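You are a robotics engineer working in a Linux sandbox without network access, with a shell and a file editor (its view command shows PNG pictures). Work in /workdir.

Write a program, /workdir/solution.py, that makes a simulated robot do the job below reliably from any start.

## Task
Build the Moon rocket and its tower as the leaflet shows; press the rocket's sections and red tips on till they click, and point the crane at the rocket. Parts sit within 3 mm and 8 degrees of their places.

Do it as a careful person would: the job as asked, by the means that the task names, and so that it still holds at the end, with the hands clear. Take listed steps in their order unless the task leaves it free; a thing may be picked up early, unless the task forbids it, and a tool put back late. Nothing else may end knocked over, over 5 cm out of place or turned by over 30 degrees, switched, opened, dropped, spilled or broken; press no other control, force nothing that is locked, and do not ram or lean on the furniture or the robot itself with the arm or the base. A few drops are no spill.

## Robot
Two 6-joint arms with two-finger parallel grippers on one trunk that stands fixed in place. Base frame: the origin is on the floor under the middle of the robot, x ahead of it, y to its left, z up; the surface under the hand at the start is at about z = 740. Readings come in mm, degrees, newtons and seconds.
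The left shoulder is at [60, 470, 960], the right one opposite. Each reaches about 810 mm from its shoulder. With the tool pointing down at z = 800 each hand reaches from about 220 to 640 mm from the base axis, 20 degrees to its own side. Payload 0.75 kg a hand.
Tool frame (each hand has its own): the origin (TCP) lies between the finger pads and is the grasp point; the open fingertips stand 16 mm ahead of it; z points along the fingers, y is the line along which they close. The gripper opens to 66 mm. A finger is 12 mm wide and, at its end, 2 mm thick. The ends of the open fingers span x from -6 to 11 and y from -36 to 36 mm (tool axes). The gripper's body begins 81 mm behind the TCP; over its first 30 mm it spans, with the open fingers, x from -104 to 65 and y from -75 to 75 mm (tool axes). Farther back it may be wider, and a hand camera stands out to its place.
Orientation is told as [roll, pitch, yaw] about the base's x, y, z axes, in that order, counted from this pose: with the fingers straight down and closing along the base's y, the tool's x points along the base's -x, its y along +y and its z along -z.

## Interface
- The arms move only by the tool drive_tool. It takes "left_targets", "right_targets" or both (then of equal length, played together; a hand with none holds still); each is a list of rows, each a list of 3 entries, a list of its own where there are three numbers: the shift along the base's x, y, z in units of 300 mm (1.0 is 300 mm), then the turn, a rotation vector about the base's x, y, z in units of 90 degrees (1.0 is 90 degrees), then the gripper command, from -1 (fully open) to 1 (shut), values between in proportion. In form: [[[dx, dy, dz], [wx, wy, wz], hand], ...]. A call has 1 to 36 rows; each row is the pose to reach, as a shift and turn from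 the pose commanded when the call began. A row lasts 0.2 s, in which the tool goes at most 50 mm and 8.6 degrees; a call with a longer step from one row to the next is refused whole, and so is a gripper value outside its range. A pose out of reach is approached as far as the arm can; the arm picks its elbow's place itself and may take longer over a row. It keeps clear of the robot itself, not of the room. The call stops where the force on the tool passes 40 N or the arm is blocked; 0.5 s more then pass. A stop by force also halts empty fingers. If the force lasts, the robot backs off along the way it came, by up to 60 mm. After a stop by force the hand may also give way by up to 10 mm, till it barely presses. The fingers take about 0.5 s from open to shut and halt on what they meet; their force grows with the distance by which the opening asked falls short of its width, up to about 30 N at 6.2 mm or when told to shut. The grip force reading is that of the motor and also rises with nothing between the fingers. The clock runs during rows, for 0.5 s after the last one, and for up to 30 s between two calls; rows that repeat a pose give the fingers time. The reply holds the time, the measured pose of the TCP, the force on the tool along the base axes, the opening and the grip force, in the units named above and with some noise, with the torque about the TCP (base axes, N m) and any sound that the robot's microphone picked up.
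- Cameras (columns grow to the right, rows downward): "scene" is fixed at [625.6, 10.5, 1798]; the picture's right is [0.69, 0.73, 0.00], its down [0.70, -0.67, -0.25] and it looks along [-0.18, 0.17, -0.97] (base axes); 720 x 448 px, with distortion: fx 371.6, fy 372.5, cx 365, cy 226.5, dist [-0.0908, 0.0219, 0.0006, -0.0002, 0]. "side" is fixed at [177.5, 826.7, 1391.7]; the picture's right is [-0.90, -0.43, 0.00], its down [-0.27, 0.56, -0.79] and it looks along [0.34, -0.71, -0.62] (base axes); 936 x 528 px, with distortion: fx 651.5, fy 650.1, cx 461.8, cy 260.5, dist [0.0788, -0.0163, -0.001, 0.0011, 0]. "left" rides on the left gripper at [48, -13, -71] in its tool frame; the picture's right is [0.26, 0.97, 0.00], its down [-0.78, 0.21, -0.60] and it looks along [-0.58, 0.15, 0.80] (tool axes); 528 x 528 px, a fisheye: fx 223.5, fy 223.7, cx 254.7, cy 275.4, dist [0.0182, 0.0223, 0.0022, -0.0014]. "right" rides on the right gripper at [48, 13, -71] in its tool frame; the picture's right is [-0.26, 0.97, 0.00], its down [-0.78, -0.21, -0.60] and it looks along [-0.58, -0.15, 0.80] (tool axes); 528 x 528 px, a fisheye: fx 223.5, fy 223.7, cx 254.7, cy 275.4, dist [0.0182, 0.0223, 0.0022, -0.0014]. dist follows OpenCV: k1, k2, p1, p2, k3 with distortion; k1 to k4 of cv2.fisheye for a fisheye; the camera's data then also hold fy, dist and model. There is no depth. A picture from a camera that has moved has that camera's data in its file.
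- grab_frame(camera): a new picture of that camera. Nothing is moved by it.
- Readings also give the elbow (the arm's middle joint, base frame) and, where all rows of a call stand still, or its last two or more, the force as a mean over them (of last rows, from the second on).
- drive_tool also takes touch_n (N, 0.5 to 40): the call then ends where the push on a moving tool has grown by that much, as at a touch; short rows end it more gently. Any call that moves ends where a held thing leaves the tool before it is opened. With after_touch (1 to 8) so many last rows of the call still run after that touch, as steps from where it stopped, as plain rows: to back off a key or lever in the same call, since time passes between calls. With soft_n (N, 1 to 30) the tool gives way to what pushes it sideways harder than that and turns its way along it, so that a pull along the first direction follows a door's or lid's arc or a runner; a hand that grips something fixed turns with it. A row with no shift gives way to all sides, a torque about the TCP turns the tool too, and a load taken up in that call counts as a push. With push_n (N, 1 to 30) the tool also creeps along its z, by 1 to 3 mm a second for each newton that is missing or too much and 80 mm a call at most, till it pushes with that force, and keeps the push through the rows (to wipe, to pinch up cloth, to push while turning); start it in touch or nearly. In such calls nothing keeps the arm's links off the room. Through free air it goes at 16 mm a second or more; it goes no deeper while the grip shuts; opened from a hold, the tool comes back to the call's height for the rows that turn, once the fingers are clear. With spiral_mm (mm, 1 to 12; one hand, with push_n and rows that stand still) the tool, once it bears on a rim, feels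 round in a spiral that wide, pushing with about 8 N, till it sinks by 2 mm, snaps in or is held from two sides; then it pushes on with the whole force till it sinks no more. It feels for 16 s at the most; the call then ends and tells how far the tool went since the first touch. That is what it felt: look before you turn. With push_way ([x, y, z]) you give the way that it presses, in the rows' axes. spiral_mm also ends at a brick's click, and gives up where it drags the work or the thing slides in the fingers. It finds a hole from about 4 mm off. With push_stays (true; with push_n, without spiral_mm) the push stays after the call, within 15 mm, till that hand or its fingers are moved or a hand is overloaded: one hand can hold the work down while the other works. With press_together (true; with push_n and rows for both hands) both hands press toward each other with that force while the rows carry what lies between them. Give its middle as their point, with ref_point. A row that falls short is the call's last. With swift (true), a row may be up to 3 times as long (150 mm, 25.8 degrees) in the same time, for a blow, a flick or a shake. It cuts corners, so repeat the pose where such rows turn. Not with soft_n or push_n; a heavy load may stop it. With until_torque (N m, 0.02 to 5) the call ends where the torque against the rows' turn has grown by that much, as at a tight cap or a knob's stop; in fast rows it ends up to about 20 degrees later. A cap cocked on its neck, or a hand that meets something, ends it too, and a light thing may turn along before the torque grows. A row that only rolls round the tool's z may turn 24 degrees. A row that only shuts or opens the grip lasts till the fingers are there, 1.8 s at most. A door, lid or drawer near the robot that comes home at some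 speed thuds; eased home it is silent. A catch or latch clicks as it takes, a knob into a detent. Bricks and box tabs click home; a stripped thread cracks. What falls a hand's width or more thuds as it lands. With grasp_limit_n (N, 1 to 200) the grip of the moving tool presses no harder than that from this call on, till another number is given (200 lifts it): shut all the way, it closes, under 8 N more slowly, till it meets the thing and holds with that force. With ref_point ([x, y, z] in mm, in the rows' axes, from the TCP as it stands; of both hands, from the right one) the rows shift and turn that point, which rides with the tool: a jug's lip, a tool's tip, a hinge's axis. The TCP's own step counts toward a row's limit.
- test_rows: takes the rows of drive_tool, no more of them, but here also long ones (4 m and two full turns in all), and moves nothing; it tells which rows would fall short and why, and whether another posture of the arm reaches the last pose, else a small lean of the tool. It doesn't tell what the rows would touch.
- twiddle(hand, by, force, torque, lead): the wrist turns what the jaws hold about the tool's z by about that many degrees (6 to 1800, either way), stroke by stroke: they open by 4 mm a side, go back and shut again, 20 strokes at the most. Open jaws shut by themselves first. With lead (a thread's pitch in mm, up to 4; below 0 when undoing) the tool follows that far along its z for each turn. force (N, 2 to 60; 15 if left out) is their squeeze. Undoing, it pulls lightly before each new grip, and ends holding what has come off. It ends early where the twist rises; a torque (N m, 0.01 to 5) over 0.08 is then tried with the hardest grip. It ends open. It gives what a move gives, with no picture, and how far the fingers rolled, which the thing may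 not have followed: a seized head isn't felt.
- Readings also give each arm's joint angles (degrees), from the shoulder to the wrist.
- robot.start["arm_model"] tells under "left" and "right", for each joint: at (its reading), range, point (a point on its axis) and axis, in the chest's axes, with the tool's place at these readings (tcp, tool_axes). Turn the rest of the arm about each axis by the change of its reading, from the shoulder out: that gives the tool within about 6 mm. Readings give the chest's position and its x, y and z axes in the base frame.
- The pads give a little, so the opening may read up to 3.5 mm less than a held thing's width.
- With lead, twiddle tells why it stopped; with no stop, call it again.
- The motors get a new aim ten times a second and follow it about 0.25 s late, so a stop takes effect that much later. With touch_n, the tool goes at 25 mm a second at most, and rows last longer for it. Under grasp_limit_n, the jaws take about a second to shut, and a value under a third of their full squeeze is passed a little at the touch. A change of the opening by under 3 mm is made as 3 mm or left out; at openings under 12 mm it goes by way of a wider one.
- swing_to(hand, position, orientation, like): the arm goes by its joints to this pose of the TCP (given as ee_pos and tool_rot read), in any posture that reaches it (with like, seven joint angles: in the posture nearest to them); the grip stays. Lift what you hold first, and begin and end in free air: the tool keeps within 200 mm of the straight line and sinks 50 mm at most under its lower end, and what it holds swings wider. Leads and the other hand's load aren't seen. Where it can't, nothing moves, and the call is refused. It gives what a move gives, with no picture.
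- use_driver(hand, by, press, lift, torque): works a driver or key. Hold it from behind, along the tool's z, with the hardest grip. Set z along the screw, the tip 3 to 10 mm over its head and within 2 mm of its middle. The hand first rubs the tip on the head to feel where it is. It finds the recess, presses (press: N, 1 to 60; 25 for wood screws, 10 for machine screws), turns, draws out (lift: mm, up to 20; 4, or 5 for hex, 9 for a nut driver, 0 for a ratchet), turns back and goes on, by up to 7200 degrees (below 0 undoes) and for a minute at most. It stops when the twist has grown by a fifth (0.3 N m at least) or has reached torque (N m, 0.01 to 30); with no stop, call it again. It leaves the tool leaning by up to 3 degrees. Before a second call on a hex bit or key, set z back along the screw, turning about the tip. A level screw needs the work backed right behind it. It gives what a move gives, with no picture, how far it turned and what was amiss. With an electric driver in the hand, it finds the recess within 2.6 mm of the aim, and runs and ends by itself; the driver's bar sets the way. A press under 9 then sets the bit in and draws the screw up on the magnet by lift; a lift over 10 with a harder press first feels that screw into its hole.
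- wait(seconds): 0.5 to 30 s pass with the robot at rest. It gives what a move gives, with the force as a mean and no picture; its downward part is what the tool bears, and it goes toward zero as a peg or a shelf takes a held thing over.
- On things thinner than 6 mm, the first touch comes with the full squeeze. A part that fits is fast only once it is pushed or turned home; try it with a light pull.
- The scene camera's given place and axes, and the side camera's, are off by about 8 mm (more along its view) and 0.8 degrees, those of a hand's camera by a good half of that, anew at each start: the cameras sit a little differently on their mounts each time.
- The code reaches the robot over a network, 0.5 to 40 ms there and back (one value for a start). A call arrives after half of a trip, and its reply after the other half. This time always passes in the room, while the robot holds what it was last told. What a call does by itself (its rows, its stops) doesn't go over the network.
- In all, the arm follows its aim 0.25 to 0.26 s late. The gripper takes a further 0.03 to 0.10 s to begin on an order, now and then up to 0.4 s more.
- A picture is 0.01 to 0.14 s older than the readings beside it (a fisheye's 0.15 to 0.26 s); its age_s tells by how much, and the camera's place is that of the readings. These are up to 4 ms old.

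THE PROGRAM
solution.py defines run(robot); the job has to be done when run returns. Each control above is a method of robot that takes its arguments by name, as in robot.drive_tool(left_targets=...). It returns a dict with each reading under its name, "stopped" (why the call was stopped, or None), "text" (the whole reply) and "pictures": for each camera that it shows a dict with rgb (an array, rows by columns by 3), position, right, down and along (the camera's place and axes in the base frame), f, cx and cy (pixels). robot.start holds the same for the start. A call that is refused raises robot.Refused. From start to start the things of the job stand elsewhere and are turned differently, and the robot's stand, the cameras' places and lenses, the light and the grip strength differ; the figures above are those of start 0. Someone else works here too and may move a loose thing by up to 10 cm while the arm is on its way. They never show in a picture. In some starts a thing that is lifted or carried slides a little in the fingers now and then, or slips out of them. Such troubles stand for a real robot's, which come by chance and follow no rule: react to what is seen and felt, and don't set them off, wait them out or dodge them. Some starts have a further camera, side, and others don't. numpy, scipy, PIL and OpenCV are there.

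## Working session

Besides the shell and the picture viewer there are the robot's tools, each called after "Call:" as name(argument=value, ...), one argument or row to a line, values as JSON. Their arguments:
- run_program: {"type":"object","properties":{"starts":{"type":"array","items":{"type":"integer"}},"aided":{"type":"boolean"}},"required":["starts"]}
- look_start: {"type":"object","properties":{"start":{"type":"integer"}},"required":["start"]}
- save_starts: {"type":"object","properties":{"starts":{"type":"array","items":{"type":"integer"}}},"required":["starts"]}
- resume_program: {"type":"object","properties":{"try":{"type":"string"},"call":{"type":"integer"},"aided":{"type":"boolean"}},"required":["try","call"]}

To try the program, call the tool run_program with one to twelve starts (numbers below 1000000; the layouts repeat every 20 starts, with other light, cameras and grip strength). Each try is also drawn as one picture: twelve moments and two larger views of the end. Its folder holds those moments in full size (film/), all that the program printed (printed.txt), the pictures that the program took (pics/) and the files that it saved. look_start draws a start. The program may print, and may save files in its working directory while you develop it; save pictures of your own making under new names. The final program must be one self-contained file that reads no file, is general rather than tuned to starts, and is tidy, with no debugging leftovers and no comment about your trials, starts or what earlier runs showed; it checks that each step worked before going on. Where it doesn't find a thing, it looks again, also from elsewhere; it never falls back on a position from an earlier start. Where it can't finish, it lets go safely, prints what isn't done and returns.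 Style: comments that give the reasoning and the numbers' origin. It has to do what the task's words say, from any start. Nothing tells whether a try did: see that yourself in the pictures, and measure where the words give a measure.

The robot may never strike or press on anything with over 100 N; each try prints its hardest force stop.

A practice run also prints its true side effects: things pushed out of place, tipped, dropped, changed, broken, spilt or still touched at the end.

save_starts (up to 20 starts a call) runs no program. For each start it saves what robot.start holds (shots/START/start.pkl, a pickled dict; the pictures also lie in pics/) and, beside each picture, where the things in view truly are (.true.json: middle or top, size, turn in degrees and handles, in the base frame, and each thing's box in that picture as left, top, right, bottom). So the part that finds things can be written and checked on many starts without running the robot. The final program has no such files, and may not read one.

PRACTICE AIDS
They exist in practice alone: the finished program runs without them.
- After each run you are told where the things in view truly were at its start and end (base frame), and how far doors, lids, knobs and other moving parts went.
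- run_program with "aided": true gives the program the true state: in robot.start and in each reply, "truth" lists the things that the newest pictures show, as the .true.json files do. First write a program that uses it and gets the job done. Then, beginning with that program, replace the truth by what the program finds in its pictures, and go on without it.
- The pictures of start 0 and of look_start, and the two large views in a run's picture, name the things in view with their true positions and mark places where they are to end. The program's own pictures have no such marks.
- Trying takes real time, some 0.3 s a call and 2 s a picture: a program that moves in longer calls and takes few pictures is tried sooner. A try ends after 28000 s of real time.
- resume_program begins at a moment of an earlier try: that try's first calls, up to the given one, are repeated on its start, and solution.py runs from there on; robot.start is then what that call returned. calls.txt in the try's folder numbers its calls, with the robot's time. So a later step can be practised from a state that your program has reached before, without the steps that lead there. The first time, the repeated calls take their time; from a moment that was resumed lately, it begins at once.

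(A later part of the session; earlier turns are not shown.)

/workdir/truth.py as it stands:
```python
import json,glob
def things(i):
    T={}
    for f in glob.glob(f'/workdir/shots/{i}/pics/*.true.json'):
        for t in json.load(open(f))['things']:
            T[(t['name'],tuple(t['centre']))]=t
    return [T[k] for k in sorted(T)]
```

```bash
cd /workdir && cat src/j_survey.py; cat off.py; ls runs | tail -20
```

```text
# ------------------------------------------------------------------ getting about, and keeping track

class Mishap(Exception):
    """A step didn't work out; it may be tried again."""


class Surveyor(Rig):
    """Knows where everything is: the landmarks, the loose parts and what must not be touched.

    Whatever a picture fails to show at its place goes into lost, to be searched for."""

    # Large parts are looked for first, so that their pixels aren't taken for small ones.
    KIT = ["first", "second", "tail", "tower", "tower", "booster", "booster", "ring", "third", "crane", "tip", "tip",
           "fin", "fin", "fin", "fin", "capsule", "escape"]
    # The share of its edges that a thing must show. True things mostly show 60 % or more, wrong places under 40 %.
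    SURE, FOUND, MISSED = 0.6, 0.5, 0.35
    PLENTY = 100  # points on the pad's edges; fewer may all be on one straight edge, and fit anywhere along it
    # Heights, headings and tilts of the hand for seeing a spot from several sides.
    VIEWS = (210, 0, 10), (185, -40, 10), (185, 40, 10), (165, 0, -10)

    def __init__(self, robot):
        super().__init__(robot)
        self.outlines = {arm: Outline(arm) for arm in self.arms}
        self.obstacles = [Body("stand", stand_shape(), np.eye(4))]
        self.pad, self.trays, self.loose, self.lost, self.parked = None, [], [], [], set()
        self.bumps = []  # bodies that mark where the floor isn't flat
        self.finders = {name: Finder(name, kind.shape, range(0, kind.period, ROUND), kind.period)
                        for name, kind in KINDS.items()}
        for name, shape, headings in (("leaflet", leaflet_shape(), range(-45, 46, ROUND)),  # it faces its reader
                                      ("green tray", tray_shape("green"), range(0, 180, ROUND)),
                                      ("blue tray", tray_shape("blue"), range(0, 180, ROUND)),
                                      ("pad", pad_shape(), range(0, 360, ROUND))):
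            self.finders[name] = Finder(name, shape, headings)

    def built(self):
        return [body for body in self.things if body not in self.landmarks + self.loose]

    # -------------------------------------------------------------- moving

    def travel(self, arm, goal):
        path = route(self.outlines[arm], goal, self.things + self.obstacles)
        if path is None:
            raise Mishap("there is no room on the way")
        self.parked.discard(arm)
        self.follow(arm, path, rest=2)
        if self.cut_short:
            raise Mishap("the arm was stopped on its way")
        # No friction is as large as 2.5 degrees, so the robot must then have changed its command by itself.
        if not arm.sure or abs(arm.q - path[-1]).max() > np.radians(2.5):
            self.take_command(arm)
            self.move(arm, goal, 8, rest=2)

    def park(self, arm):
        """Takes a hand to the side of the table, out of the other's way and the scene camera's."""
        if arm not in self.parked:
            self.travel(arm, shift(280, arm.side * 520, 1040) @ TOOL_DOWN)
            self.parked.add(arm)

    def work_with(self, arm):
        for other in self.arms:
            if other is not arm:
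                self.park(other)

    def correct(self, arm, goal, tolerance, tries=2):
        """Friction leaves a move off by about a millimetre each way, by chance, so another may do better."""
        for _ in range(tries):
            miss = goal[:3, 3] - arm.T[:3, 3]
            if norm(miss[:2]) < tolerance and abs(miss[2]) < 1.8:
                break
            self.move(arm, goal, 4)

    def view(self, arm, point, height, heading, tilt):
        """Brings a hand's camera to where it has a point of the table in view, ahead of the fingers, if it can."""
        way = point[:2] - arm.chain.shoulder[:2]
        for higher, back, ahead in sorted(itertools.product((0, 50, 110, 180), (0, 50, 100), (0, 20)), key=sum):
            x, y = arm.chain.shoulder[:2] + unit(way) * np.clip(norm(way) - 70 - back, 250, 510 + 3 * ahead - back)
            place = upright(x, y, TABLE_Z + height + higher, bearing(way) + heading)
            goal = place @ turn("y", -tilt - ahead) @ TOOL_DOWN
            load = apply(arm.held.local, KINDS[arm.held.name].skin) if arm.held else np.zeros((0, 3))
            others = [body for body in self.things + self.obstacles if body is not arm.held]
            if strain(arm, goal) < 3 and self.outlines[arm].room(arm.angles(goal), OPEN, others, load) > 2.4:
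                self.work_with(arm)
                arm.opening = arm.opening if arm.held else OPEN
                self.travel(arm, goal)
                return True
        return False

    def nearest_arm(self, point):
        return min(self.arms, key=lambda arm: (arm.held is None, norm(point[:2] - arm.chain.shoulder[:2])))

    # -------------------------------------------------------------- looking

    def shown(self, fit, body):
        """The share of a body's edges that fit, and their number.

        Glare can wipe out a flat thing's edges, so what is built on it may vouch for it."""
        share, count = fit.seen(body)
        return max(share, fit.seen(body, *(part for part in self.built() if part.rides(body)))[0]), count

    def missed(self, fit, body):
        """Whether a picture that shows enough of a body's place doesn't show the body; a lost one must show well."""
        share, count = self.shown(fit, body)
        return (count < self.PLENTY or share < self.SURE) if body in self.lost else (count > 40 and share < self.MISSED)

    def look(self, picture, free=None, reach=(9, 3), guesses=300, without=()):
        """Fits the arm, the landmarks and the free things to a picture of a hand.

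        A tray that doesn't fit is just left out, since each part on it is looked for by itself."""
        free, covariance = free or {}, self.covariance.copy()
        fixed = [body for body in self.things if body not in [*self.loose, *free] and not any(map(body.rides, without))]
        fit = self.fit(picture, fixed + list(free), free, reach, guesses)
        share, count = self.shown(fit, self.pad)
        if self.pad in fixed and share < self.SURE and count >= self.PLENTY:  # a wider search catches it after a nudge
            fit.undo()
            self.loosen(self.pad, 8)
            fit = self.fit(picture, fixed + list(free), free, (max(reach[0], 30), 9, 3), max(guesses, 2000))
            if self.shown(fit, self.pad)[0] < max(share + 0.15, self.SURE) or fit.seen(self.pad)[1] < self.PLENTY:
                fit.undo()
                self.covariance = covariance.copy()
                fit = self.fit(picture, fixed + list(free), free, reach, guesses)
        moved = [body for body in self.landmarks if body in fixed and self.missed(fit, body)]
        gone = self.pad in moved and (count >= self.PLENTY or self.pad in self.lost)
        self.lost = [body for body in self.lost if body not in fixed] + ([self.pad] if gone else [])
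        if not moved:
            self.accept(fit)
            return fit
        fit.undo()
        self.covariance = covariance
        return self.look(picture, free, reach, guesses, [*without, *moved])

    def check_on_others(self, picture, but):
        """Refines the loose parts that a picture shows from near by, and notes those that have gone."""
        for part in self.loose:
            if part not in [but, *self.lost] and norm(part.T[:3, 3] - picture.T[:3, 3]) < 260:
                fit = Fit([picture], self.things, [part], {part: resting_spread(part, 1.5)}, reach=(8, 3), guesses=100)
                if self.missed(fit, part):  # from so near, a part that is only some mm off needs a wider search
                    fit.undo()
                    fit = Fit([picture], self.things, [part], {part: resting_spread(part, 4)}, None, (24, 8, 3), 600)
                    self.lost += [part] if fit.seen(part)[0] < self.SURE else []
                if fit.seen(part)[0] < 0.7 or fit.seen(part)[1] < 40 or not self.finders[part.name].stable(part.T):
                    fit.undo()

    def scout(self, arm, point, views=VIEWS, reach=(12, 4), guesses=500, without=()):
        """Pictures of a spot from several sides. Each stays put beside the nearest landmark as that is refined."""
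        pictures = []
        for view in views:
            if self.view(arm, point, *view):
                pictures.append(self.shoot(arm))
                self.look(pictures[-1], None, reach, guesses, without)
                pictures[-1].freeze(min(self.landmarks, key=lambda body: norm(body.T[:2, 3] - point[:2])))
        return pictures

    # -------------------------------------------------------------- finding

    def spots(self, spacing, middle=None, radius=np.inf):
        """Where a thing may rest (x, y, floor): anywhere within reach, or near some point."""
        grid = lattice(*WORK_AREA, spacing)
        grid = grid if middle is None else grid[norm(grid - middle[:2]) < radius]
        return np.c_[grid, floor_under(self.landmarks, grid)[0]]

    def settle_on_floor(self, part):
        """Makes a loose part ride on the tray or pad that it rests on, and lifts it if a fit has sunk it into that."""
        middle = apply(part.T, part.shape.middle)[None, :2]
        part.attach(next((body for body in self.landmarks if floor_under([body], middle)[0] > TABLE_Z), None))
        sunk = floor_under(self.landmarks, middle)[0][0] - apply(part.T, KINDS[part.name].skin)[:, 2].min()
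        part.T = shift(z=max(sunk, 0) * lies(part)) @ part.T

    def far_views(self):
        """Pictures of the table, best first: from the fixed cameras with the arms parked, then with the arms elsewhere
        since they may hide things, and at last from a raised hand."""
        cameras = [camera for camera in ("scene", "side") if camera in self.robot.start["pictures"]]
        postures = [(arm, np.array([450, arm.side * y])) for y in (250, 0, -200) for arm in self.arms]
        for arm, point in [(None, None)] * 2 + postures:
            if arm is None or self.view(arm, point, 300, 0, 10):
                yield from (Picture(self.robot.grab_frame(camera=camera)["pictures"][camera]) for camera in cameras)
        yield from (self.shoot(arm) for arm, point in postures if self.view(arm, point, 300, 0, 10))

    def find_landmarks(self):
        """Finds the leaflet, the trays and the pad. A fair find counts only once a few pictures have shown no better."""
        found, stand, sources = {}, self.obstacles[:1], {}
        shares = dict.fromkeys(("leaflet", "green tray", "blue tray", "pad"), 0.0)
        spots = np.insert(lattice((200, -650), (900, 650), 14), 2, TABLE_Z, axis=1)
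        for number, picture in enumerate(self.far_views()):
            picture.freeze()
            enough = 0.75 if number < 3 else self.SURE
            known = stand + [found[name] for name in found if shares[name] > enough]
            view = Evidence(picture, [], known)
            for name in (name for name in shares if shares[name] <= enough):
                where = spots[spots[:, 0] > 480] if name == "leaflet" else spots  # it stands behind the rest
                body, share = self.finders[name].find([view], where, known)
                if share > max(shares[name], self.SURE):
                    found[name], shares[name], sources[name] = body, share, picture
                    known.append(body)
                    view.explain([body])
            if min(shares.values()) > enough:
                break
        else:
            raise Mishap("the leaflet, the trays and the pad weren't all found")
        self.obstacles[1:] = [found["leaflet"]]
        self.pad, self.trays = found["pad"], [found["green tray"], found["blue tray"]]
        self.begin_with([*self.trays, self.pad])
        self.loose, self.lost = [], []
        for name in ("green tray", "blue tray"):  # another camera is off in another way
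            self.loosen(found[name], 0 if sources[name] is sources["pad"] else 12)

    def align(self, pictures):
        """Makes the trays and some pictures agree, since parts are told by how they differ from their ground."""
        play = spread(1.5, 1.5, 1.5, 0.3, 0.3, 0.3)
        for picture in pictures:
            picture.freeze()
        for tray in self.trays:
            near = [picture for picture in pictures if norm(picture.T[:2, 3] - tray.T[:2, 3]) < 230]
            free = {tray: spread(10, 10, yaw=3), **dict.fromkeys(near, play)}
            fit = Fit(near, self.things, [tray], free, reach=(30, 9, 3), guesses=2000)
            if self.missed(fit, tray):
                fit.undo()
                self.relocate(tray, near)
            self.loosen(tray, 2)
        for picture in pictures:
            Fit([picture], self.things, self.landmarks, {picture: play}, reach=(8, 3), guesses=100)

    def adopt(self, part):
        self.things.append(part)
        self.loose.append(part)

    def find_parts(self, names, pictures, spots, faint, former=()):
        """Looks for loose parts at spots in pictures of the hands; returns the names of those not found for sure.

        Doubtful finds are added to faint, each with the share of its edges that it shows.
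        former are the lost parts as they were last seen, since one that was missed may still be there."""
        others = self.obstacles + [body for body in self.things if body not in self.landmarks]
        views, missing = [Evidence(picture, self.landmarks, others) for picture in pictures], list(names)
        # A find that is faint or lies may be a piece of another part, so it has to wait till those are accounted for.
        for choosy, name in itertools.product((True, False), names):
            if not views or name not in missing:
                continue
            hints = [part.T for part in former if part.name == name]
            part, share = self.finders[name].find(views, spots, self.things, hints)
            if share < self.FOUND or choosy and (share < KINDS[name].sure or lies(part)):
                continue
            self.settle_on_floor(part)
            if share < KINDS[name].sure:
                faint.append((share, part))
                continue
            missing.remove(name)
            self.adopt(part)
            for view in views:
                view.explain([part])
                # Each part that is found also pins the pictures down better for the smaller ones to come.
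                play = spread(0.7, 0.7, 0.7, 0.15, 0.15, 0.15)
                Fit([view.picture], self.things, self.things, {view.picture: play}, reach=(3,))
        return missing

    def search(self, names, near, faint=(), former=()):
        """Looks for parts round a point, then round the landmarks, then all over the table.

        A doubtful find is first looked at from near by; it counts only if no better one shows anywhere."""
        faint, done = list(faint), []
        wider = [body.T[:2, 3] for body in self.landmarks] + list(lattice((320, -480), (700, 500), 240))
        points = [near[:2]] + sorted(wider, key=lambda point: norm(point - near[:2]))
        while names and points:
            leads = [part.T[:2, 3] for _, part in sorted(faint, key=lambda find: -find[0])[:3] if part.name in names]
            leads = [lead for lead in leads if all(norm(lead - point) > 50 for point in done)]
            done.append(leads[0] if leads else points.pop(0))
            pictures = self.scout(self.nearest_arm(done[-1]), done[-1])
            self.align(pictures)
            names = self.find_parts(names, pictures, self.spots(4, done[-1], 180), faint, former)
        for _, part in sorted(faint, key=lambda find: -find[0]):
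            if part.name in names and all(norm((part.T - other.T)[:2, 3]) > 20 for other in self.loose):
                names.remove(part.name)
                self.adopt(part)
        if names:
            raise Mishap(f"the {names[0]} is nowhere to be seen")

    def calibrate(self, arm):
        """Learns an arm's errors roughly. Till then its readings and the landmarks may together be 45 px off.

        So wide a search can go astray, so it counts only if the pad then fits well; the trays just lead the way."""
        for view in (240, 0, 10), (210, 35, 25), (210, -35, 20), (290, 0, 0), (180, 0, 30):
            if self.view(arm, self.pad.T[:3, 3], *view) and arm.find_mount(picture := self.shoot(arm)):
                fit = self.fit(picture, self.landmarks, None, (48, 20, 9, 4), 4000)
                share, count = fit.seen(self.pad)
                if share > self.SURE and count >= self.PLENTY:
                    self.accept(fit)
                    for tray in self.trays:
                        self.loosen(tray, 5)
                    return
                fit.undo()
        raise Mishap(f"the {arm.hand} hand can't make out its fingers or the pad")

    def survey(self):
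        """Finds all loose parts anew. While nothing is built, the landmarks and the arms' errors are found anew too."""
        built, pictures = self.built(), []
        if not built:
            for arm in self.arms:
                self.park(arm)
            self.find_landmarks()
        # The arm that sees the pad from nearer goes first, which leaves less in doubt for the other.
        for arm in sorted(self.arms, key=lambda arm: arm is not self.nearest_arm(self.pad.T[:3, 3])):
            if not built:
                self.calibrate(arm)
            # A far tray's plain edges are easily taken for others, so trays count only from near by.
            sides = (210, 35, 25), (210, -35, 20)
            pictures += self.scout(arm, self.pad.T[:3, 3], sides, (24, 9, 3), 2000, self.trays)
            for tray, other in itertools.permutations(self.trays):
                if self.nearest_arm(tray.T[:3, 3]) is arm:
                    pictures += self.scout(arm, tray.T[:3, 3], self.VIEWS, (24, 9, 3), 2000, [other])
        self.things, self.loose, self.lost = self.landmarks + built, [], [self.pad] if self.pad in self.lost else []
        self.recover()
        self.align(pictures)
        spots, missing = self.spots(4), collections.Counter(self.KIT) - collections.Counter(part.name for part in built)
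        spots, faint = spots[spots[:, 2] == TABLE_Z + TRAY_FLOOR], []
        self.search(self.find_parts(list(missing.elements()), pictures, spots, faint), self.trays[0].T[:3, 3], faint)
        if not built:  # the fins come in holders, whose low ribs stay on the tray
            self.bumps = [Body("holder", part.shape, part.T, part.parent) for part in self.loose if part.name == "fin"]

    def relocate(self, landmark, pictures):
        """Finds a tray or the pad that was moved, if it can; what stands on it goes along."""
        grounds = [body for body in self.landmarks if body is not landmark]
        others = [body for body in self.things + self.obstacles if not body.rides(landmark)]
        views = [Evidence(picture, grounds, others, [landmark]) for picture in pictures]
        spots = self.spots(8, landmark.T[:3, 3], 140) * (1, 1, 0) + (0, 0, TABLE_Z)
        body, share = self.finders[landmark.name].find(views, spots, others) if views else (None, 0)
        if share > self.FOUND:
            # A tray looks the same either way round, and a shove doesn't turn it so far.
            landmark.T = upright(*body.T[:3, 3], yaw_of(landmark.T) + wrap(yaw_of(body.T) - yaw_of(landmark.T), 180))
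            self.loosen(landmark, 3)
        return share > self.FOUND

    def recover(self):
        """Searches for whatever is lost. A part can be searched for only with empty hands."""
        if self.pad in self.lost:
            self.lost.remove(self.pad)  # it may show again from elsewhere
            middle = self.pad.T[:3, 3]
            pictures = self.scout(self.nearest_arm(middle), middle, ((260, 0, 10), (230, -40, 10), (230, 40, 10)))
            if self.pad in self.lost:
                if not self.relocate(self.pad, pictures):
                    raise Mishap("the pad isn't to be found")
                self.lost.remove(self.pad)
        parts = sorted(self.lost, key=lambda part: self.KIT.index(part.name))
        if parts and not any(arm.held for arm in self.arms):
            for part in parts:
                for listed in (self.lost, self.loose, self.things):
                    listed.remove(part)
            self.search([part.name for part in parts], parts[0].T[:3, 3], (), parts)
from lib import *
def loadlog(run): return pickle.load(open(f'/workdir/runs/{run}/log.pkl','rb'))
def pic(l): p=Picture(l['pic']); p.T=l['T']; return p
def rect(p,T,x0,x1,z0,z1,s=5,face=True,gamma=.7,grid=10,y=0,plan=False):
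    """picture on the plane through T's z axis that faces the camera (or its xz plane)"""
    if face: e=apply(inverse(T),p.T[:3,3]); T=T@turn('z',bearing(e)+90)
    X,Z=np.meshgrid(np.arange(x0,x1,1/s),np.arange(z1,z0,-1/s))
    uv=p.project(apply(T,np.stack([X,Z,X*0+y] if plan else [X,X*0+y,Z],-1))).astype(np.float32)
    im=cv2.remap(p.rgb[...,::-1],uv[...,0],uv[...,1],cv2.INTER_CUBIC); im=(255*np.clip(im/255,0,1)**gamma).astype(np.uint8)
    for x in range(-(-x0//grid)*grid,x1,grid):
        u=int((x-x0)*s); cv2.putText(im,str(x),(u-8,10),0,.35,(0,255,255))
        for z in range(-(-z0//grid)*grid,z1,grid): cv2.drawMarker(im,(u,int((z1-z)*s)),(255,255,0),0,4)
    for z in range(-(-z0//grid)*grid,z1,grid): cv2.putText(im,str(z),(0,int((z1-z)*s)+3),0,.35,(0,255,255))
    return im
import json
def loadrun(run):
    """log entries with their pictures (matched by the camera's position, in order)"""
    L=pickle.load(open(f'/workdir/runs/{run}/log.pkl','rb'))
    J=[(f,json.load(open(f))) for f in sorted(glob.glob(f'/workdir/runs/{run}/pics/*.json'),key=lambda f:int(f.split('/')[-1].split('_')[0])) if not f.endswith('true.json')]
    J=[(f,j) for f,j in J if 'position' in j and ('left' in f.split('/')[-1] or 'right' in f.split('/')[-1])]; k=0
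    for l in L:
        for i in list(range(k,len(J)))+list(range(k)):
            if norm(np.array(J[i][1]['position'])-l['pic']['position'])<.06: l['file']=J[i][0][:-5]+'.png'; k=i; break
        else: l['file']=None
    return L
def getpic(l):
    p=Picture({**l['pic'],'rgb':cv2.imread(l['file'])[...,::-1]}); p.T=l['T']; return p
def shape_of(n): return SHAPES[n] if n in SHAPES else pad_shape() if n=='pad' else tray_shape(n.split()[0])
def scene_of(l):
    B=[Body(n,shape_of(n),T) for n,T,h in l['bodies']]
    F=[Body('finger',s,l['tool']@shift(0,side*l['width']/2,0)) for side in (-1,1) for s in finger_shapes(side)]
    return B,F
def at(L,call): return min(L,key=lambda l:abs(l['call']-call))
def crop(p,E,body,sup=None,size=420,m=25,plain=False):
    px=p.project(apply(body.T,np.vstack([s.corners for s in body.shape.solids]))); c=(px.min(0)+px.max(0))/2; r=int((px.max(0)-px.min(0)).max()/2+m)
    x0,y0=int(np.clip(c[0]-r,0,max(0,528-2*r))),int(np.clip(c[1]-r,0,max(0,528-2*r))); s=size/(2*r)
    im=cv2.resize((255*(p.rgb[y0:y0+2*r,x0:x0+2*r,::-1]/255)**.8).astype(np.uint8),(size,size),interpolation=cv2.INTER_CUBIC)
    if E is not None and not plain:
        E.place()
        for i,(u,v) in enumerate(E.pixels):
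            col=(255,255,0) if sup is None else ((0,255,0) if sup[i]>.15 else (255,0,255))
            if E.weight[i]<1: col=tuple(c*.6 for c in col)
            cv2.circle(im,(int((u-x0+.5)*s*16-8),int((v-y0+.5)*s*16-8)),20,col,-1,cv2.LINE_AA,4)
    return im
def grid(ims,n,f='v/a.png'):
    ims=list(ims); ims+=[ims[0]*0]*(-len(ims)%n)
    cv2.imwrite('/workdir/'+f,np.vstack([np.hstack(ims[i:i+n]) for i in range(0,len(ims),n)]))
def load(f): return Picture({**json.load(open(f[:-4]+'.json')),'rgb':cv2.imread(f)[...,::-1]})
def gmap(v,n):
    g=v.gain[PAINT[n]].reshape(v.size); return (np.dstack([np.maximum(-g,0)*.6,np.maximum(g,0),np.maximum(g,0)])*255).astype(np.uint8)
def show(L,call,names=None,size=528):
    l=at(L,call); p=getpic(l); B,F=scene_of(l); p.fingers=F
    W=[b for b in B if names is None or any(b.name.startswith(n) for n in names)]
    E=Edges(p,B,W); sup=agreement(E.search(3),np.zeros(len(E.owner)),0.7)[1]
    im=overlay(p,E,sup,s=size/528) if size!=528 else overlay(p,E,sup,s=1)
    cv2.putText(im,str(l['call']),(4,14),0,.5,(0,255,255)); return im
def showc(L,call,name,near=None,size=380,m=25,plain=False,also=()):
    l=at(L,call); p=getpic(l); B,F=scene_of(l); p.fingers=F
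    C=[b for b in B if b.name==name]; b=min(C,key=lambda b:norm(b.T[:2,3]-(l['tool'][:2,3] if near is None else near)))
    E=Edges(p,B,[b]+[x for x in B if x.name in also]); sup=agreement(E.search(3),np.zeros(len(E.owner)),0.7)[1] if len(E.owner) else None
    im=crop(p,E,b,sup,size,m,plain); cv2.putText(im,str(l['call']),(4,14),0,.5,(0,255,255)); return im
048_start77704
048_start9913
051_start130018
051_start140019
051_start33316
051_start61207
051_start77704
054_start310018
054_start320003
054_start330006
054_start340011
054_start350012
054_start360015
056_start350012
057_start410012
057_start420000
057_start430001
057_start440004
057_start450008
057_start460013
```

```bash
cd /workdir && ls runs/057_start440004 && cat runs/057_start440004/printed.txt | head -40; tail -3 runs/057_start440004/calls.txt; ls runs/057_start440004/pics | tail -8; cat lib.py | head -30; cat tplan.py
```

```text
calls.txt
film
film.png
pics
printed.txt
solution.py
Trying again: the pad has been moved.
Trying again: the crane can't be brought to its place by either hand.
Trying again: the crane can't be brought to its place by either hand.
Trying again: the crane can't be brought to its place by either hand.
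Trying again: the crane can't be brought to its place by either hand.
Trying again: the crane can't be brought to its place by either hand.
Trying again: the crane can't be brought to its place by either hand.
Trying again: the crane can't be brought to its place by either hand.
Trying again: the crane can't be brought to its place by either hand.
Trying again: the crane can't be brought to its place by either hand.
Trying again: the crane can't be brought to its place by either hand.
Trying again: the crane can't be brought to its place by either hand.
Trying again: the crane can't be brought to its place by either hand.
Giving up: one step has failed too often.
Not done: crane
780 1475.3 s drive_tool
781 1475.4 s grab_frame
782 1485.2 s drive_tool
828_right.json
828_right.png
830_right.json
830_right.png
832_right.json
832_right.png
834_right.json
834_right.png
import glob,pickle,sys,time
for _f in sorted(glob.glob('/workdir/src/*.py')): exec(compile(open(_f).read(),_f,'exec'))
np.set_printoptions(precision=2,suppress=True,linewidth=200)
from mont import mont,zoom
def overlay(pic,edges,support=None,s=2,box=None,gamma=.8):
    x0,y0,x1,y1=box or (0,0,pic.rgb.shape[1],pic.rgb.shape[0])
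    x0,y0=max(0,int(x0)),max(0,int(y0)); x1,y1=int(x1),int(y1)
    im=zoom(pic.rgb[...,::-1].astype(np.uint8),(x0,y0,x1,y1),s,gamma,0)
    edges.place()
    for i,(u,v) in enumerate(edges.pixels):
        col=(255,255,0) if support is None else ((0,255,0) if support[i]>.15 else (255,0,255))
        if edges.weight[i]<1: col=tuple(c*.6 for c in col)
        cv2.circle(im,(int((u-x0+.5)*s*16-8),int((v-y0+.5)*s*16-8)),int(14 if s<3 else 18),col,-1,cv2.LINE_AA,4)
    return im
from lib import *
from truth import things
KEY={'tail section':'tail','red tail fin':'fin','first stage':'first','strap-on booster':'booster','black interstage ring':'ring','second stage':'second','third stage':'third','silver capsule':'capsule','tower section':'tower','yellow crane':'crane'}
def world(i,rng):
    TT=things(i); g=lambda n:[t for t in TT if n in t['name']]
    tr=g('pad')[0]; pad=Body('pad',pad_shape(),upright(*tr['centre'][:2],740,tr['yaw']))
    a=g('first')[0]; b=g('second')[0]
    trays=[Body('green',tray_shape('green'),upright(*a['centre'][:2],740,a['yaw']+90)@shift(-92,-62)),Body('blue',tray_shape('blue'),upright(*b['centre'][:2],740,b['yaw']+90)@shift(-92,-62))]
    parts=[]
    rel={'tail':[(0,66,-90)],'fin':[(x,y,-90) for x in(-108,-67) for y in(48,-48)],'first':[(92,62,0)],'booster':[(95,-13,0),(95,-73,0)],'tip':[(3,-13,0),(3,-73,0)],
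         'ring':[(-92,62,0)],'second':[(92,62,0)],'third':[(0,70,0)],'capsule':[(-92,-12,0)],'escape':[(-92,-76,0)],'tower':[(95,-15,0),(95,-75,0)]}
    for k,l in rel.items():
        for x,y,yaw in l: parts.append(Body(k,SHAPES[k],trays[k not in('tail','fin','first','booster','tip')].T@upright(x,y,4,yaw)))
    c=g('crane'); parts.append(Body('crane',SHAPES['crane'],upright(*c[0]['centre'][:2],744,c[0]['yaw'])))
    t=[p for p in parts if p.name=='tip'][rng.integers(2)]; t.T=t.T@upright(0,0,13,rng.uniform(0,360))@turn('y',95)@shift(0,0,-13)
    return pad,trays,parts
if __name__=='__main__':
  for i in map(int,sys.argv[1:]):
    s=pickle.load(open(f'shots/{i}/start.pkl','rb')); arms=[Arm(h,s) for h in('left','right')]; O=[Outline(a) for a in arms]
    pad,trays,parts=world(i,np.random.default_rng(i)); loose=list(parts); out=[]; t0=time.time()
    for group in leaflet_steps():
        for _ in group:
            todo=[st for st in group if st.part is None]; k=KINDS[todo[0].name]
            c=[p for p in loose if p.name==k.name]; c=[p for p in c if lean_of(p.T)>30] or c
            goals=[Station((st.base.part if st.base else pad).T@st.local,st.entry+8,st) for st in todo]
            R=[]
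            for p in c[:2]:
                rests=resting_places([pad]+trays,[x for x in [pad]+parts if x is not p],k)
                P=Planner(O,p,goals,rests,[pad]+trays+parts); R.append((*P.plan(),p,P))
            cost,leg,p,P=min(R,key=lambda r:r[0])
            if leg is None: out.append(k.name+':FAIL'); st=todo[0]
            else:
                st=P.stations[P.series[-1][0]].step
                out.append('%s:%.1f'%(k.name[:4],cost-4)+''.join('%s%+d'%('LR'[a],round(bearing([-k.holds[h][2,2],(k.holds[h][:3,2]@np.cross(k.holds[h][:3,1],(0,0,1)))]))) for _,a,h,_ in P.series[::2])+('' if P.tested.sum()<300 else '#%d'%P.tested.sum()))
            st.part=p; p.T=(st.base.part if st.base else pad).T@st.local; loose.remove(p)
    print(i,'%.0fs'%(time.time()-t0),' '.join(out),flush=True)
```

```bash
cd /workdir && cat runs/057_start430001/printed.txt | head; sed -n 1,200p src/c_models.py
```

```text
Trying again: the capsule isn't where it was.
Not done: red tip (no click was heard)
# ------------------------------------------------------------------ the kit
# Dimensions are measured from pictures of the kit. A part's origin is the middle of its foot.

TABLE_Z, TRAY_FLOOR, PAD_TOP = 740.0, 4.0, 22.0
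WORK_AREA = (200.0, -650.0), (800.0, 650.0)  # the corners of what the arms can reach of the table
ROCKET_X, TOWER_X, BOOSTER_OFFSET = 40.0, -75.0, 44.5  # along the pad's length
FIN_RADIUS = 41.2  # from the rocket's axis to the middle of a fin whose rail is in its slot


def round_peg(z0, z1, radius, bevel=0.8):
    return lathe((z0, radius), (z1 - bevel, radius, "white"), (z1, radius - bevel, "white"))


def square_peg(z0, z1, half, paint, place=np.eye(4)):
    rings = (half, z0), (half, z1 - 1), (half - 1, z1)
    return Hull(apply(place, [(a * r, b * r, z) for a in (-1, 1) for b in (-1, 1) for r, z in rings]), paint)


def pad_shape():
    z = PAD_TOP
    solids = [box(-114, 114, -74.3, 74.3, 0, z, "slate", "grey"), Cone(z, z + 0.02, 36.7, 36.7, "slate", x=ROCKET_X),
              Hull(apply(upright(ROCKET_X, 0, z, 45), box(-9.1, 9.1, -9.1, 9.1, 0, 9.9, "white").corners), "white"),
              box(TOWER_X - 7, TOWER_X + 7, -7, 7, z, z + 11.9, "white")]
    solids += [Cone(z, z + 11.9, 5.9, 5.9, "white", x=ROCKET_X + side * BOOSTER_OFFSET) for side in (-1, 1)]
    lines = [(*circle(ROCKET_X, 0, z, 65.8), YELLOW_LINE)]
    lines += [(*segment((k * 230 / 12, -71, z), (k * 230 / 12, 71, z), 4), DARK_LINE) for k in range(-5, 6)]
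    lines += [(*segment((-111, k * 150 / 8, z), (111, k * 150 / 8, z), 4), DARK_LINE) for k in range(-3, 4)]
    return Shape(solids, lines, doubt=0.25)


def tray_shape(paint):
    solids = [box(-136, 136, -106, 106, 0.6, TRAY_FLOOR, paint)]
    for yaw, (out, along) in zip((0, 90, 180, 270), ((140, 110), (110, 140)) * 2):
        rim = (out - 0.6, 0.5), (out - 0.2, 8.6), (out - 3.5, 8.6), (out - 5, 0.5)
        corners = [(x, side * (along - 11), z) for x, z in rim for side in (-1, 1)]
        solids.append(Hull(apply(turn("z", yaw), corners), paint))
    return Shape(solids, rounded=True, doubt=0.7)


def leaflet_shape():
    """A card that faces its -x and leans back by 30 degrees over its foot plate."""
    card = [(x + thick, y, z) for x, z in ((0, 0), (151, 262)) for y in (-211, 211) for thick in (0, 2)]
    return Shape([Hull(card, "white"), box(2, 148, -211, 211, 0, 2, "white")], rounded=True, doubt=2.0)


def stand_shape():
    """The plate that both arms are bolted to."""
    return Shape([box(-400, 185, -650, 650, 700, 835, "unknown")])


def tail_shape():
    """The four T-slots are drawn as dark inlays."""
    solids = lathe((0, 30.1), (32.2, 30.1, "mirror"), (34.2, 28.1, "mirror", "white")) + round_peg(34.2, 43.1, 12.1)
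    profile = (18.4, 0), (30.12, 0), (30.12, 32.2), (28.1, 34.22), (18.4, 34.22)
    neck = [(x, y, z) for y in (-2.33, 2.33) for x, z in profile]
    for yaw in (0, 90, 180, 270):
        solids += [box(13.8, 18.4, -4.3, 4.3, 33, 34.22, "slot", yaw=yaw), Hull(apply(turn("z", yaw), neck), "slot")]
    return Shape(solids)


def fin_shape():
    profile = (-23.1, 0), (27.1, 0), (27.1, 16.9), (5.2, 33.2), (-23.1, 33.2)
    plate = [(x, y, z) for y in (-1.9, 1.9) for x, z in profile]
    return Shape([Hull(plate, "red"), box(-27.1, -23.1, -3.9, 3.9, 0, 33.2, "red")])


def tower_shape():
    return Shape([box(-13.2, 13.2, -13.2, 13.2, z0, z1, paint)
                  for z0, z1, paint in ((0, 14, "red"), (14, 97.3, "lattice"), (97.3, 100.2, "red"))]
                 + [square_peg(100.2, 112, 6.9, "red")])


def crane_shape():
    return Shape([box(-13, 13, -13, 13, 0, 29.8, "yellow"), box(-29.9, -13, -8.8, 8.8, 14.4, 28.5, "grey"),
                  box(13, 79.3, -4.2, 4.2, 20.4, 29, "yellow")])


def finger_shapes(side):
    """The blade and the knuckle of a finger, from its inner face at the tip; side is the sign of its y."""
    def blade(z):
        back = 16 - z
        return [(x, side * y, z) for x in (7.4 + 0.198 * back, -2.4 - 0.354 * back)
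                for y in (0.25 + 0.095 * back, 2.2 + 0.428 * back)]

    knuckle = [(x, side * y, z) for y in (5.5, 31)
               for x, z in ((19, -37), (29, -43), (31, -53), (26, -63), (22, -85), (-26, -85), (-30, -54), (10, -54))]
    return Shape([Hull(blade(16) + blade(-55), "hand")], rounded=True), Shape([Hull(knuckle, "hand")])


FINGERS = {side: finger_shapes(side) for side in (-1, 1)}
# The outline of the last 12 mm of a blade, seen along the line of closing.
FINGER_END = np.array([(x, 0, z) for points, _ in FINGERS[1][0].solids[0].creases for x, _, z in points if z > 4])
RAIL = Shape([box(-35, 20, -80, 80, -103, -74, "hand")])  # what the fingers slide on
SHAPES = {
    "tail": tail_shape(),
    "fin": fin_shape(),
    "first": Shape(lathe((0, 25.1), (75.7, 25.1, "white"), (80.4, 25.1, "mirror", "white"))
                   + round_peg(80.4, 89.3, 11.9)),
    "booster": Shape(lathe((0, 13), (12.6, 13, "mirror"), (99.1, 13, "white")) + round_peg(99.1, 106.9, 7),
                     [(*circle(0, 0, z, 13), DARK_LINE) for z in (35.6, 59.7, 83.8)]),
    "tip": Shape(lathe((0, 12.9), *((z, r, "red") for z, r in ((7.8, 12.9), (12.7, 12.55), (17.6, 11.5), (22.4, 9.6),
                                                                (26.3, 7.6), (29.7, 5.2), (33.6, 1)))), rounded=True),
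    "ring": Shape(lathe((0, 25.1), (16.2, 25.1, "black", "slate")) + round_peg(16.2, 25.2, 12.1)),
    "second": Shape(lathe((0, 25.1), (8.6, 25.1, "white"), (13.2, 25.1, "orange"), (44.4, 25.1, "white"),
                          (56.6, 17.6, "white")) + round_peg(56.6, 65.4, 9)),
    "third": Shape(lathe((0, 17.5), (7, 17.5, "black"), (28.1, 17.5, "white"), (39.6, 12.6, "white"))
                   + round_peg(39.6, 47.4, 7), [(*circle(0, 0, 25.9, 17.5), DARK_LINE)]),
    "capsule": Shape(lathe((0, 12.5), (17.6, 12.5, "mirror"), (27.3, 7.4, "mirror", "steel"))
                     + round_peg(27.3, 33.9, 3.7, 0.5)),
    "escape": Shape(lathe((0, 7.4), (11.2, 7.4, "orange"))
                    + lathe((11.2, 5.8), (23.9, 5.8, "white"), (32.5, 1.2, "orange"))),
    "tower": tower_shape(),
    "crane": crane_shape(),
}
```

Call:
save_starts(
  starts=[440004,430001],
)

```text
shots/440004: start.pkl, pics/000_scene.true.json, pics/000_right.true.json, pics/000_left.true.json, pics/000_side.true.json
shots/430001: start.pkl, pics/000_scene.true.json, pics/000_right.true.json, pics/000_left.true.json, pics/000_side.true.json
```

```bash
cd /workdir && cat truth.py; cat sheet.py; python sheet.py 057_start440004 20 110 260 7
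```

```text
import json,glob
def things(i):
    T={}
    for f in glob.glob(f'/workdir/shots/{i}/pics/*.true.json'):
        for t in json.load(open(f))['things']:
            T[(t['name'],tuple(t['centre']))]=t
    return [T[k] for k in sorted(T)]
"""contact sheet of a run's pictures between two call numbers: sheet.py RUN a b [size] [cols]"""
import sys,glob,cv2,numpy as np
run,a,b=sys.argv[1],int(sys.argv[2]),int(sys.argv[3]); S=int(sys.argv[4]) if len(sys.argv)>4 else 260; C=int(sys.argv[5]) if len(sys.argv)>5 else 6
num=lambda f:int(f.split('/')[-1].split('_')[0])
F=sorted((f for f in glob.glob(f'runs/{run}/pics/*.png') if a<=num(f)<=b),key=num)
ims=[]
for f in F:
    im=cv2.imread(f)
    if im.shape[0]==528 and im.shape[1]==528: im=im[110:420,100:410]
    im=cv2.resize(im,(S,S),interpolation=cv2.INTER_CUBIC); cv2.putText(im,f.split('/')[-1][:-4],(4,14),0,.5,(0,255,255)); ims.append(im)
ims+=[ims[0]*0]*(-len(ims)%C)
cv2.imwrite('v/a.png',np.vstack([np.hstack(ims[i:i+C]) for i in range(0,len(ims),C)])); print(len(F))
29
```

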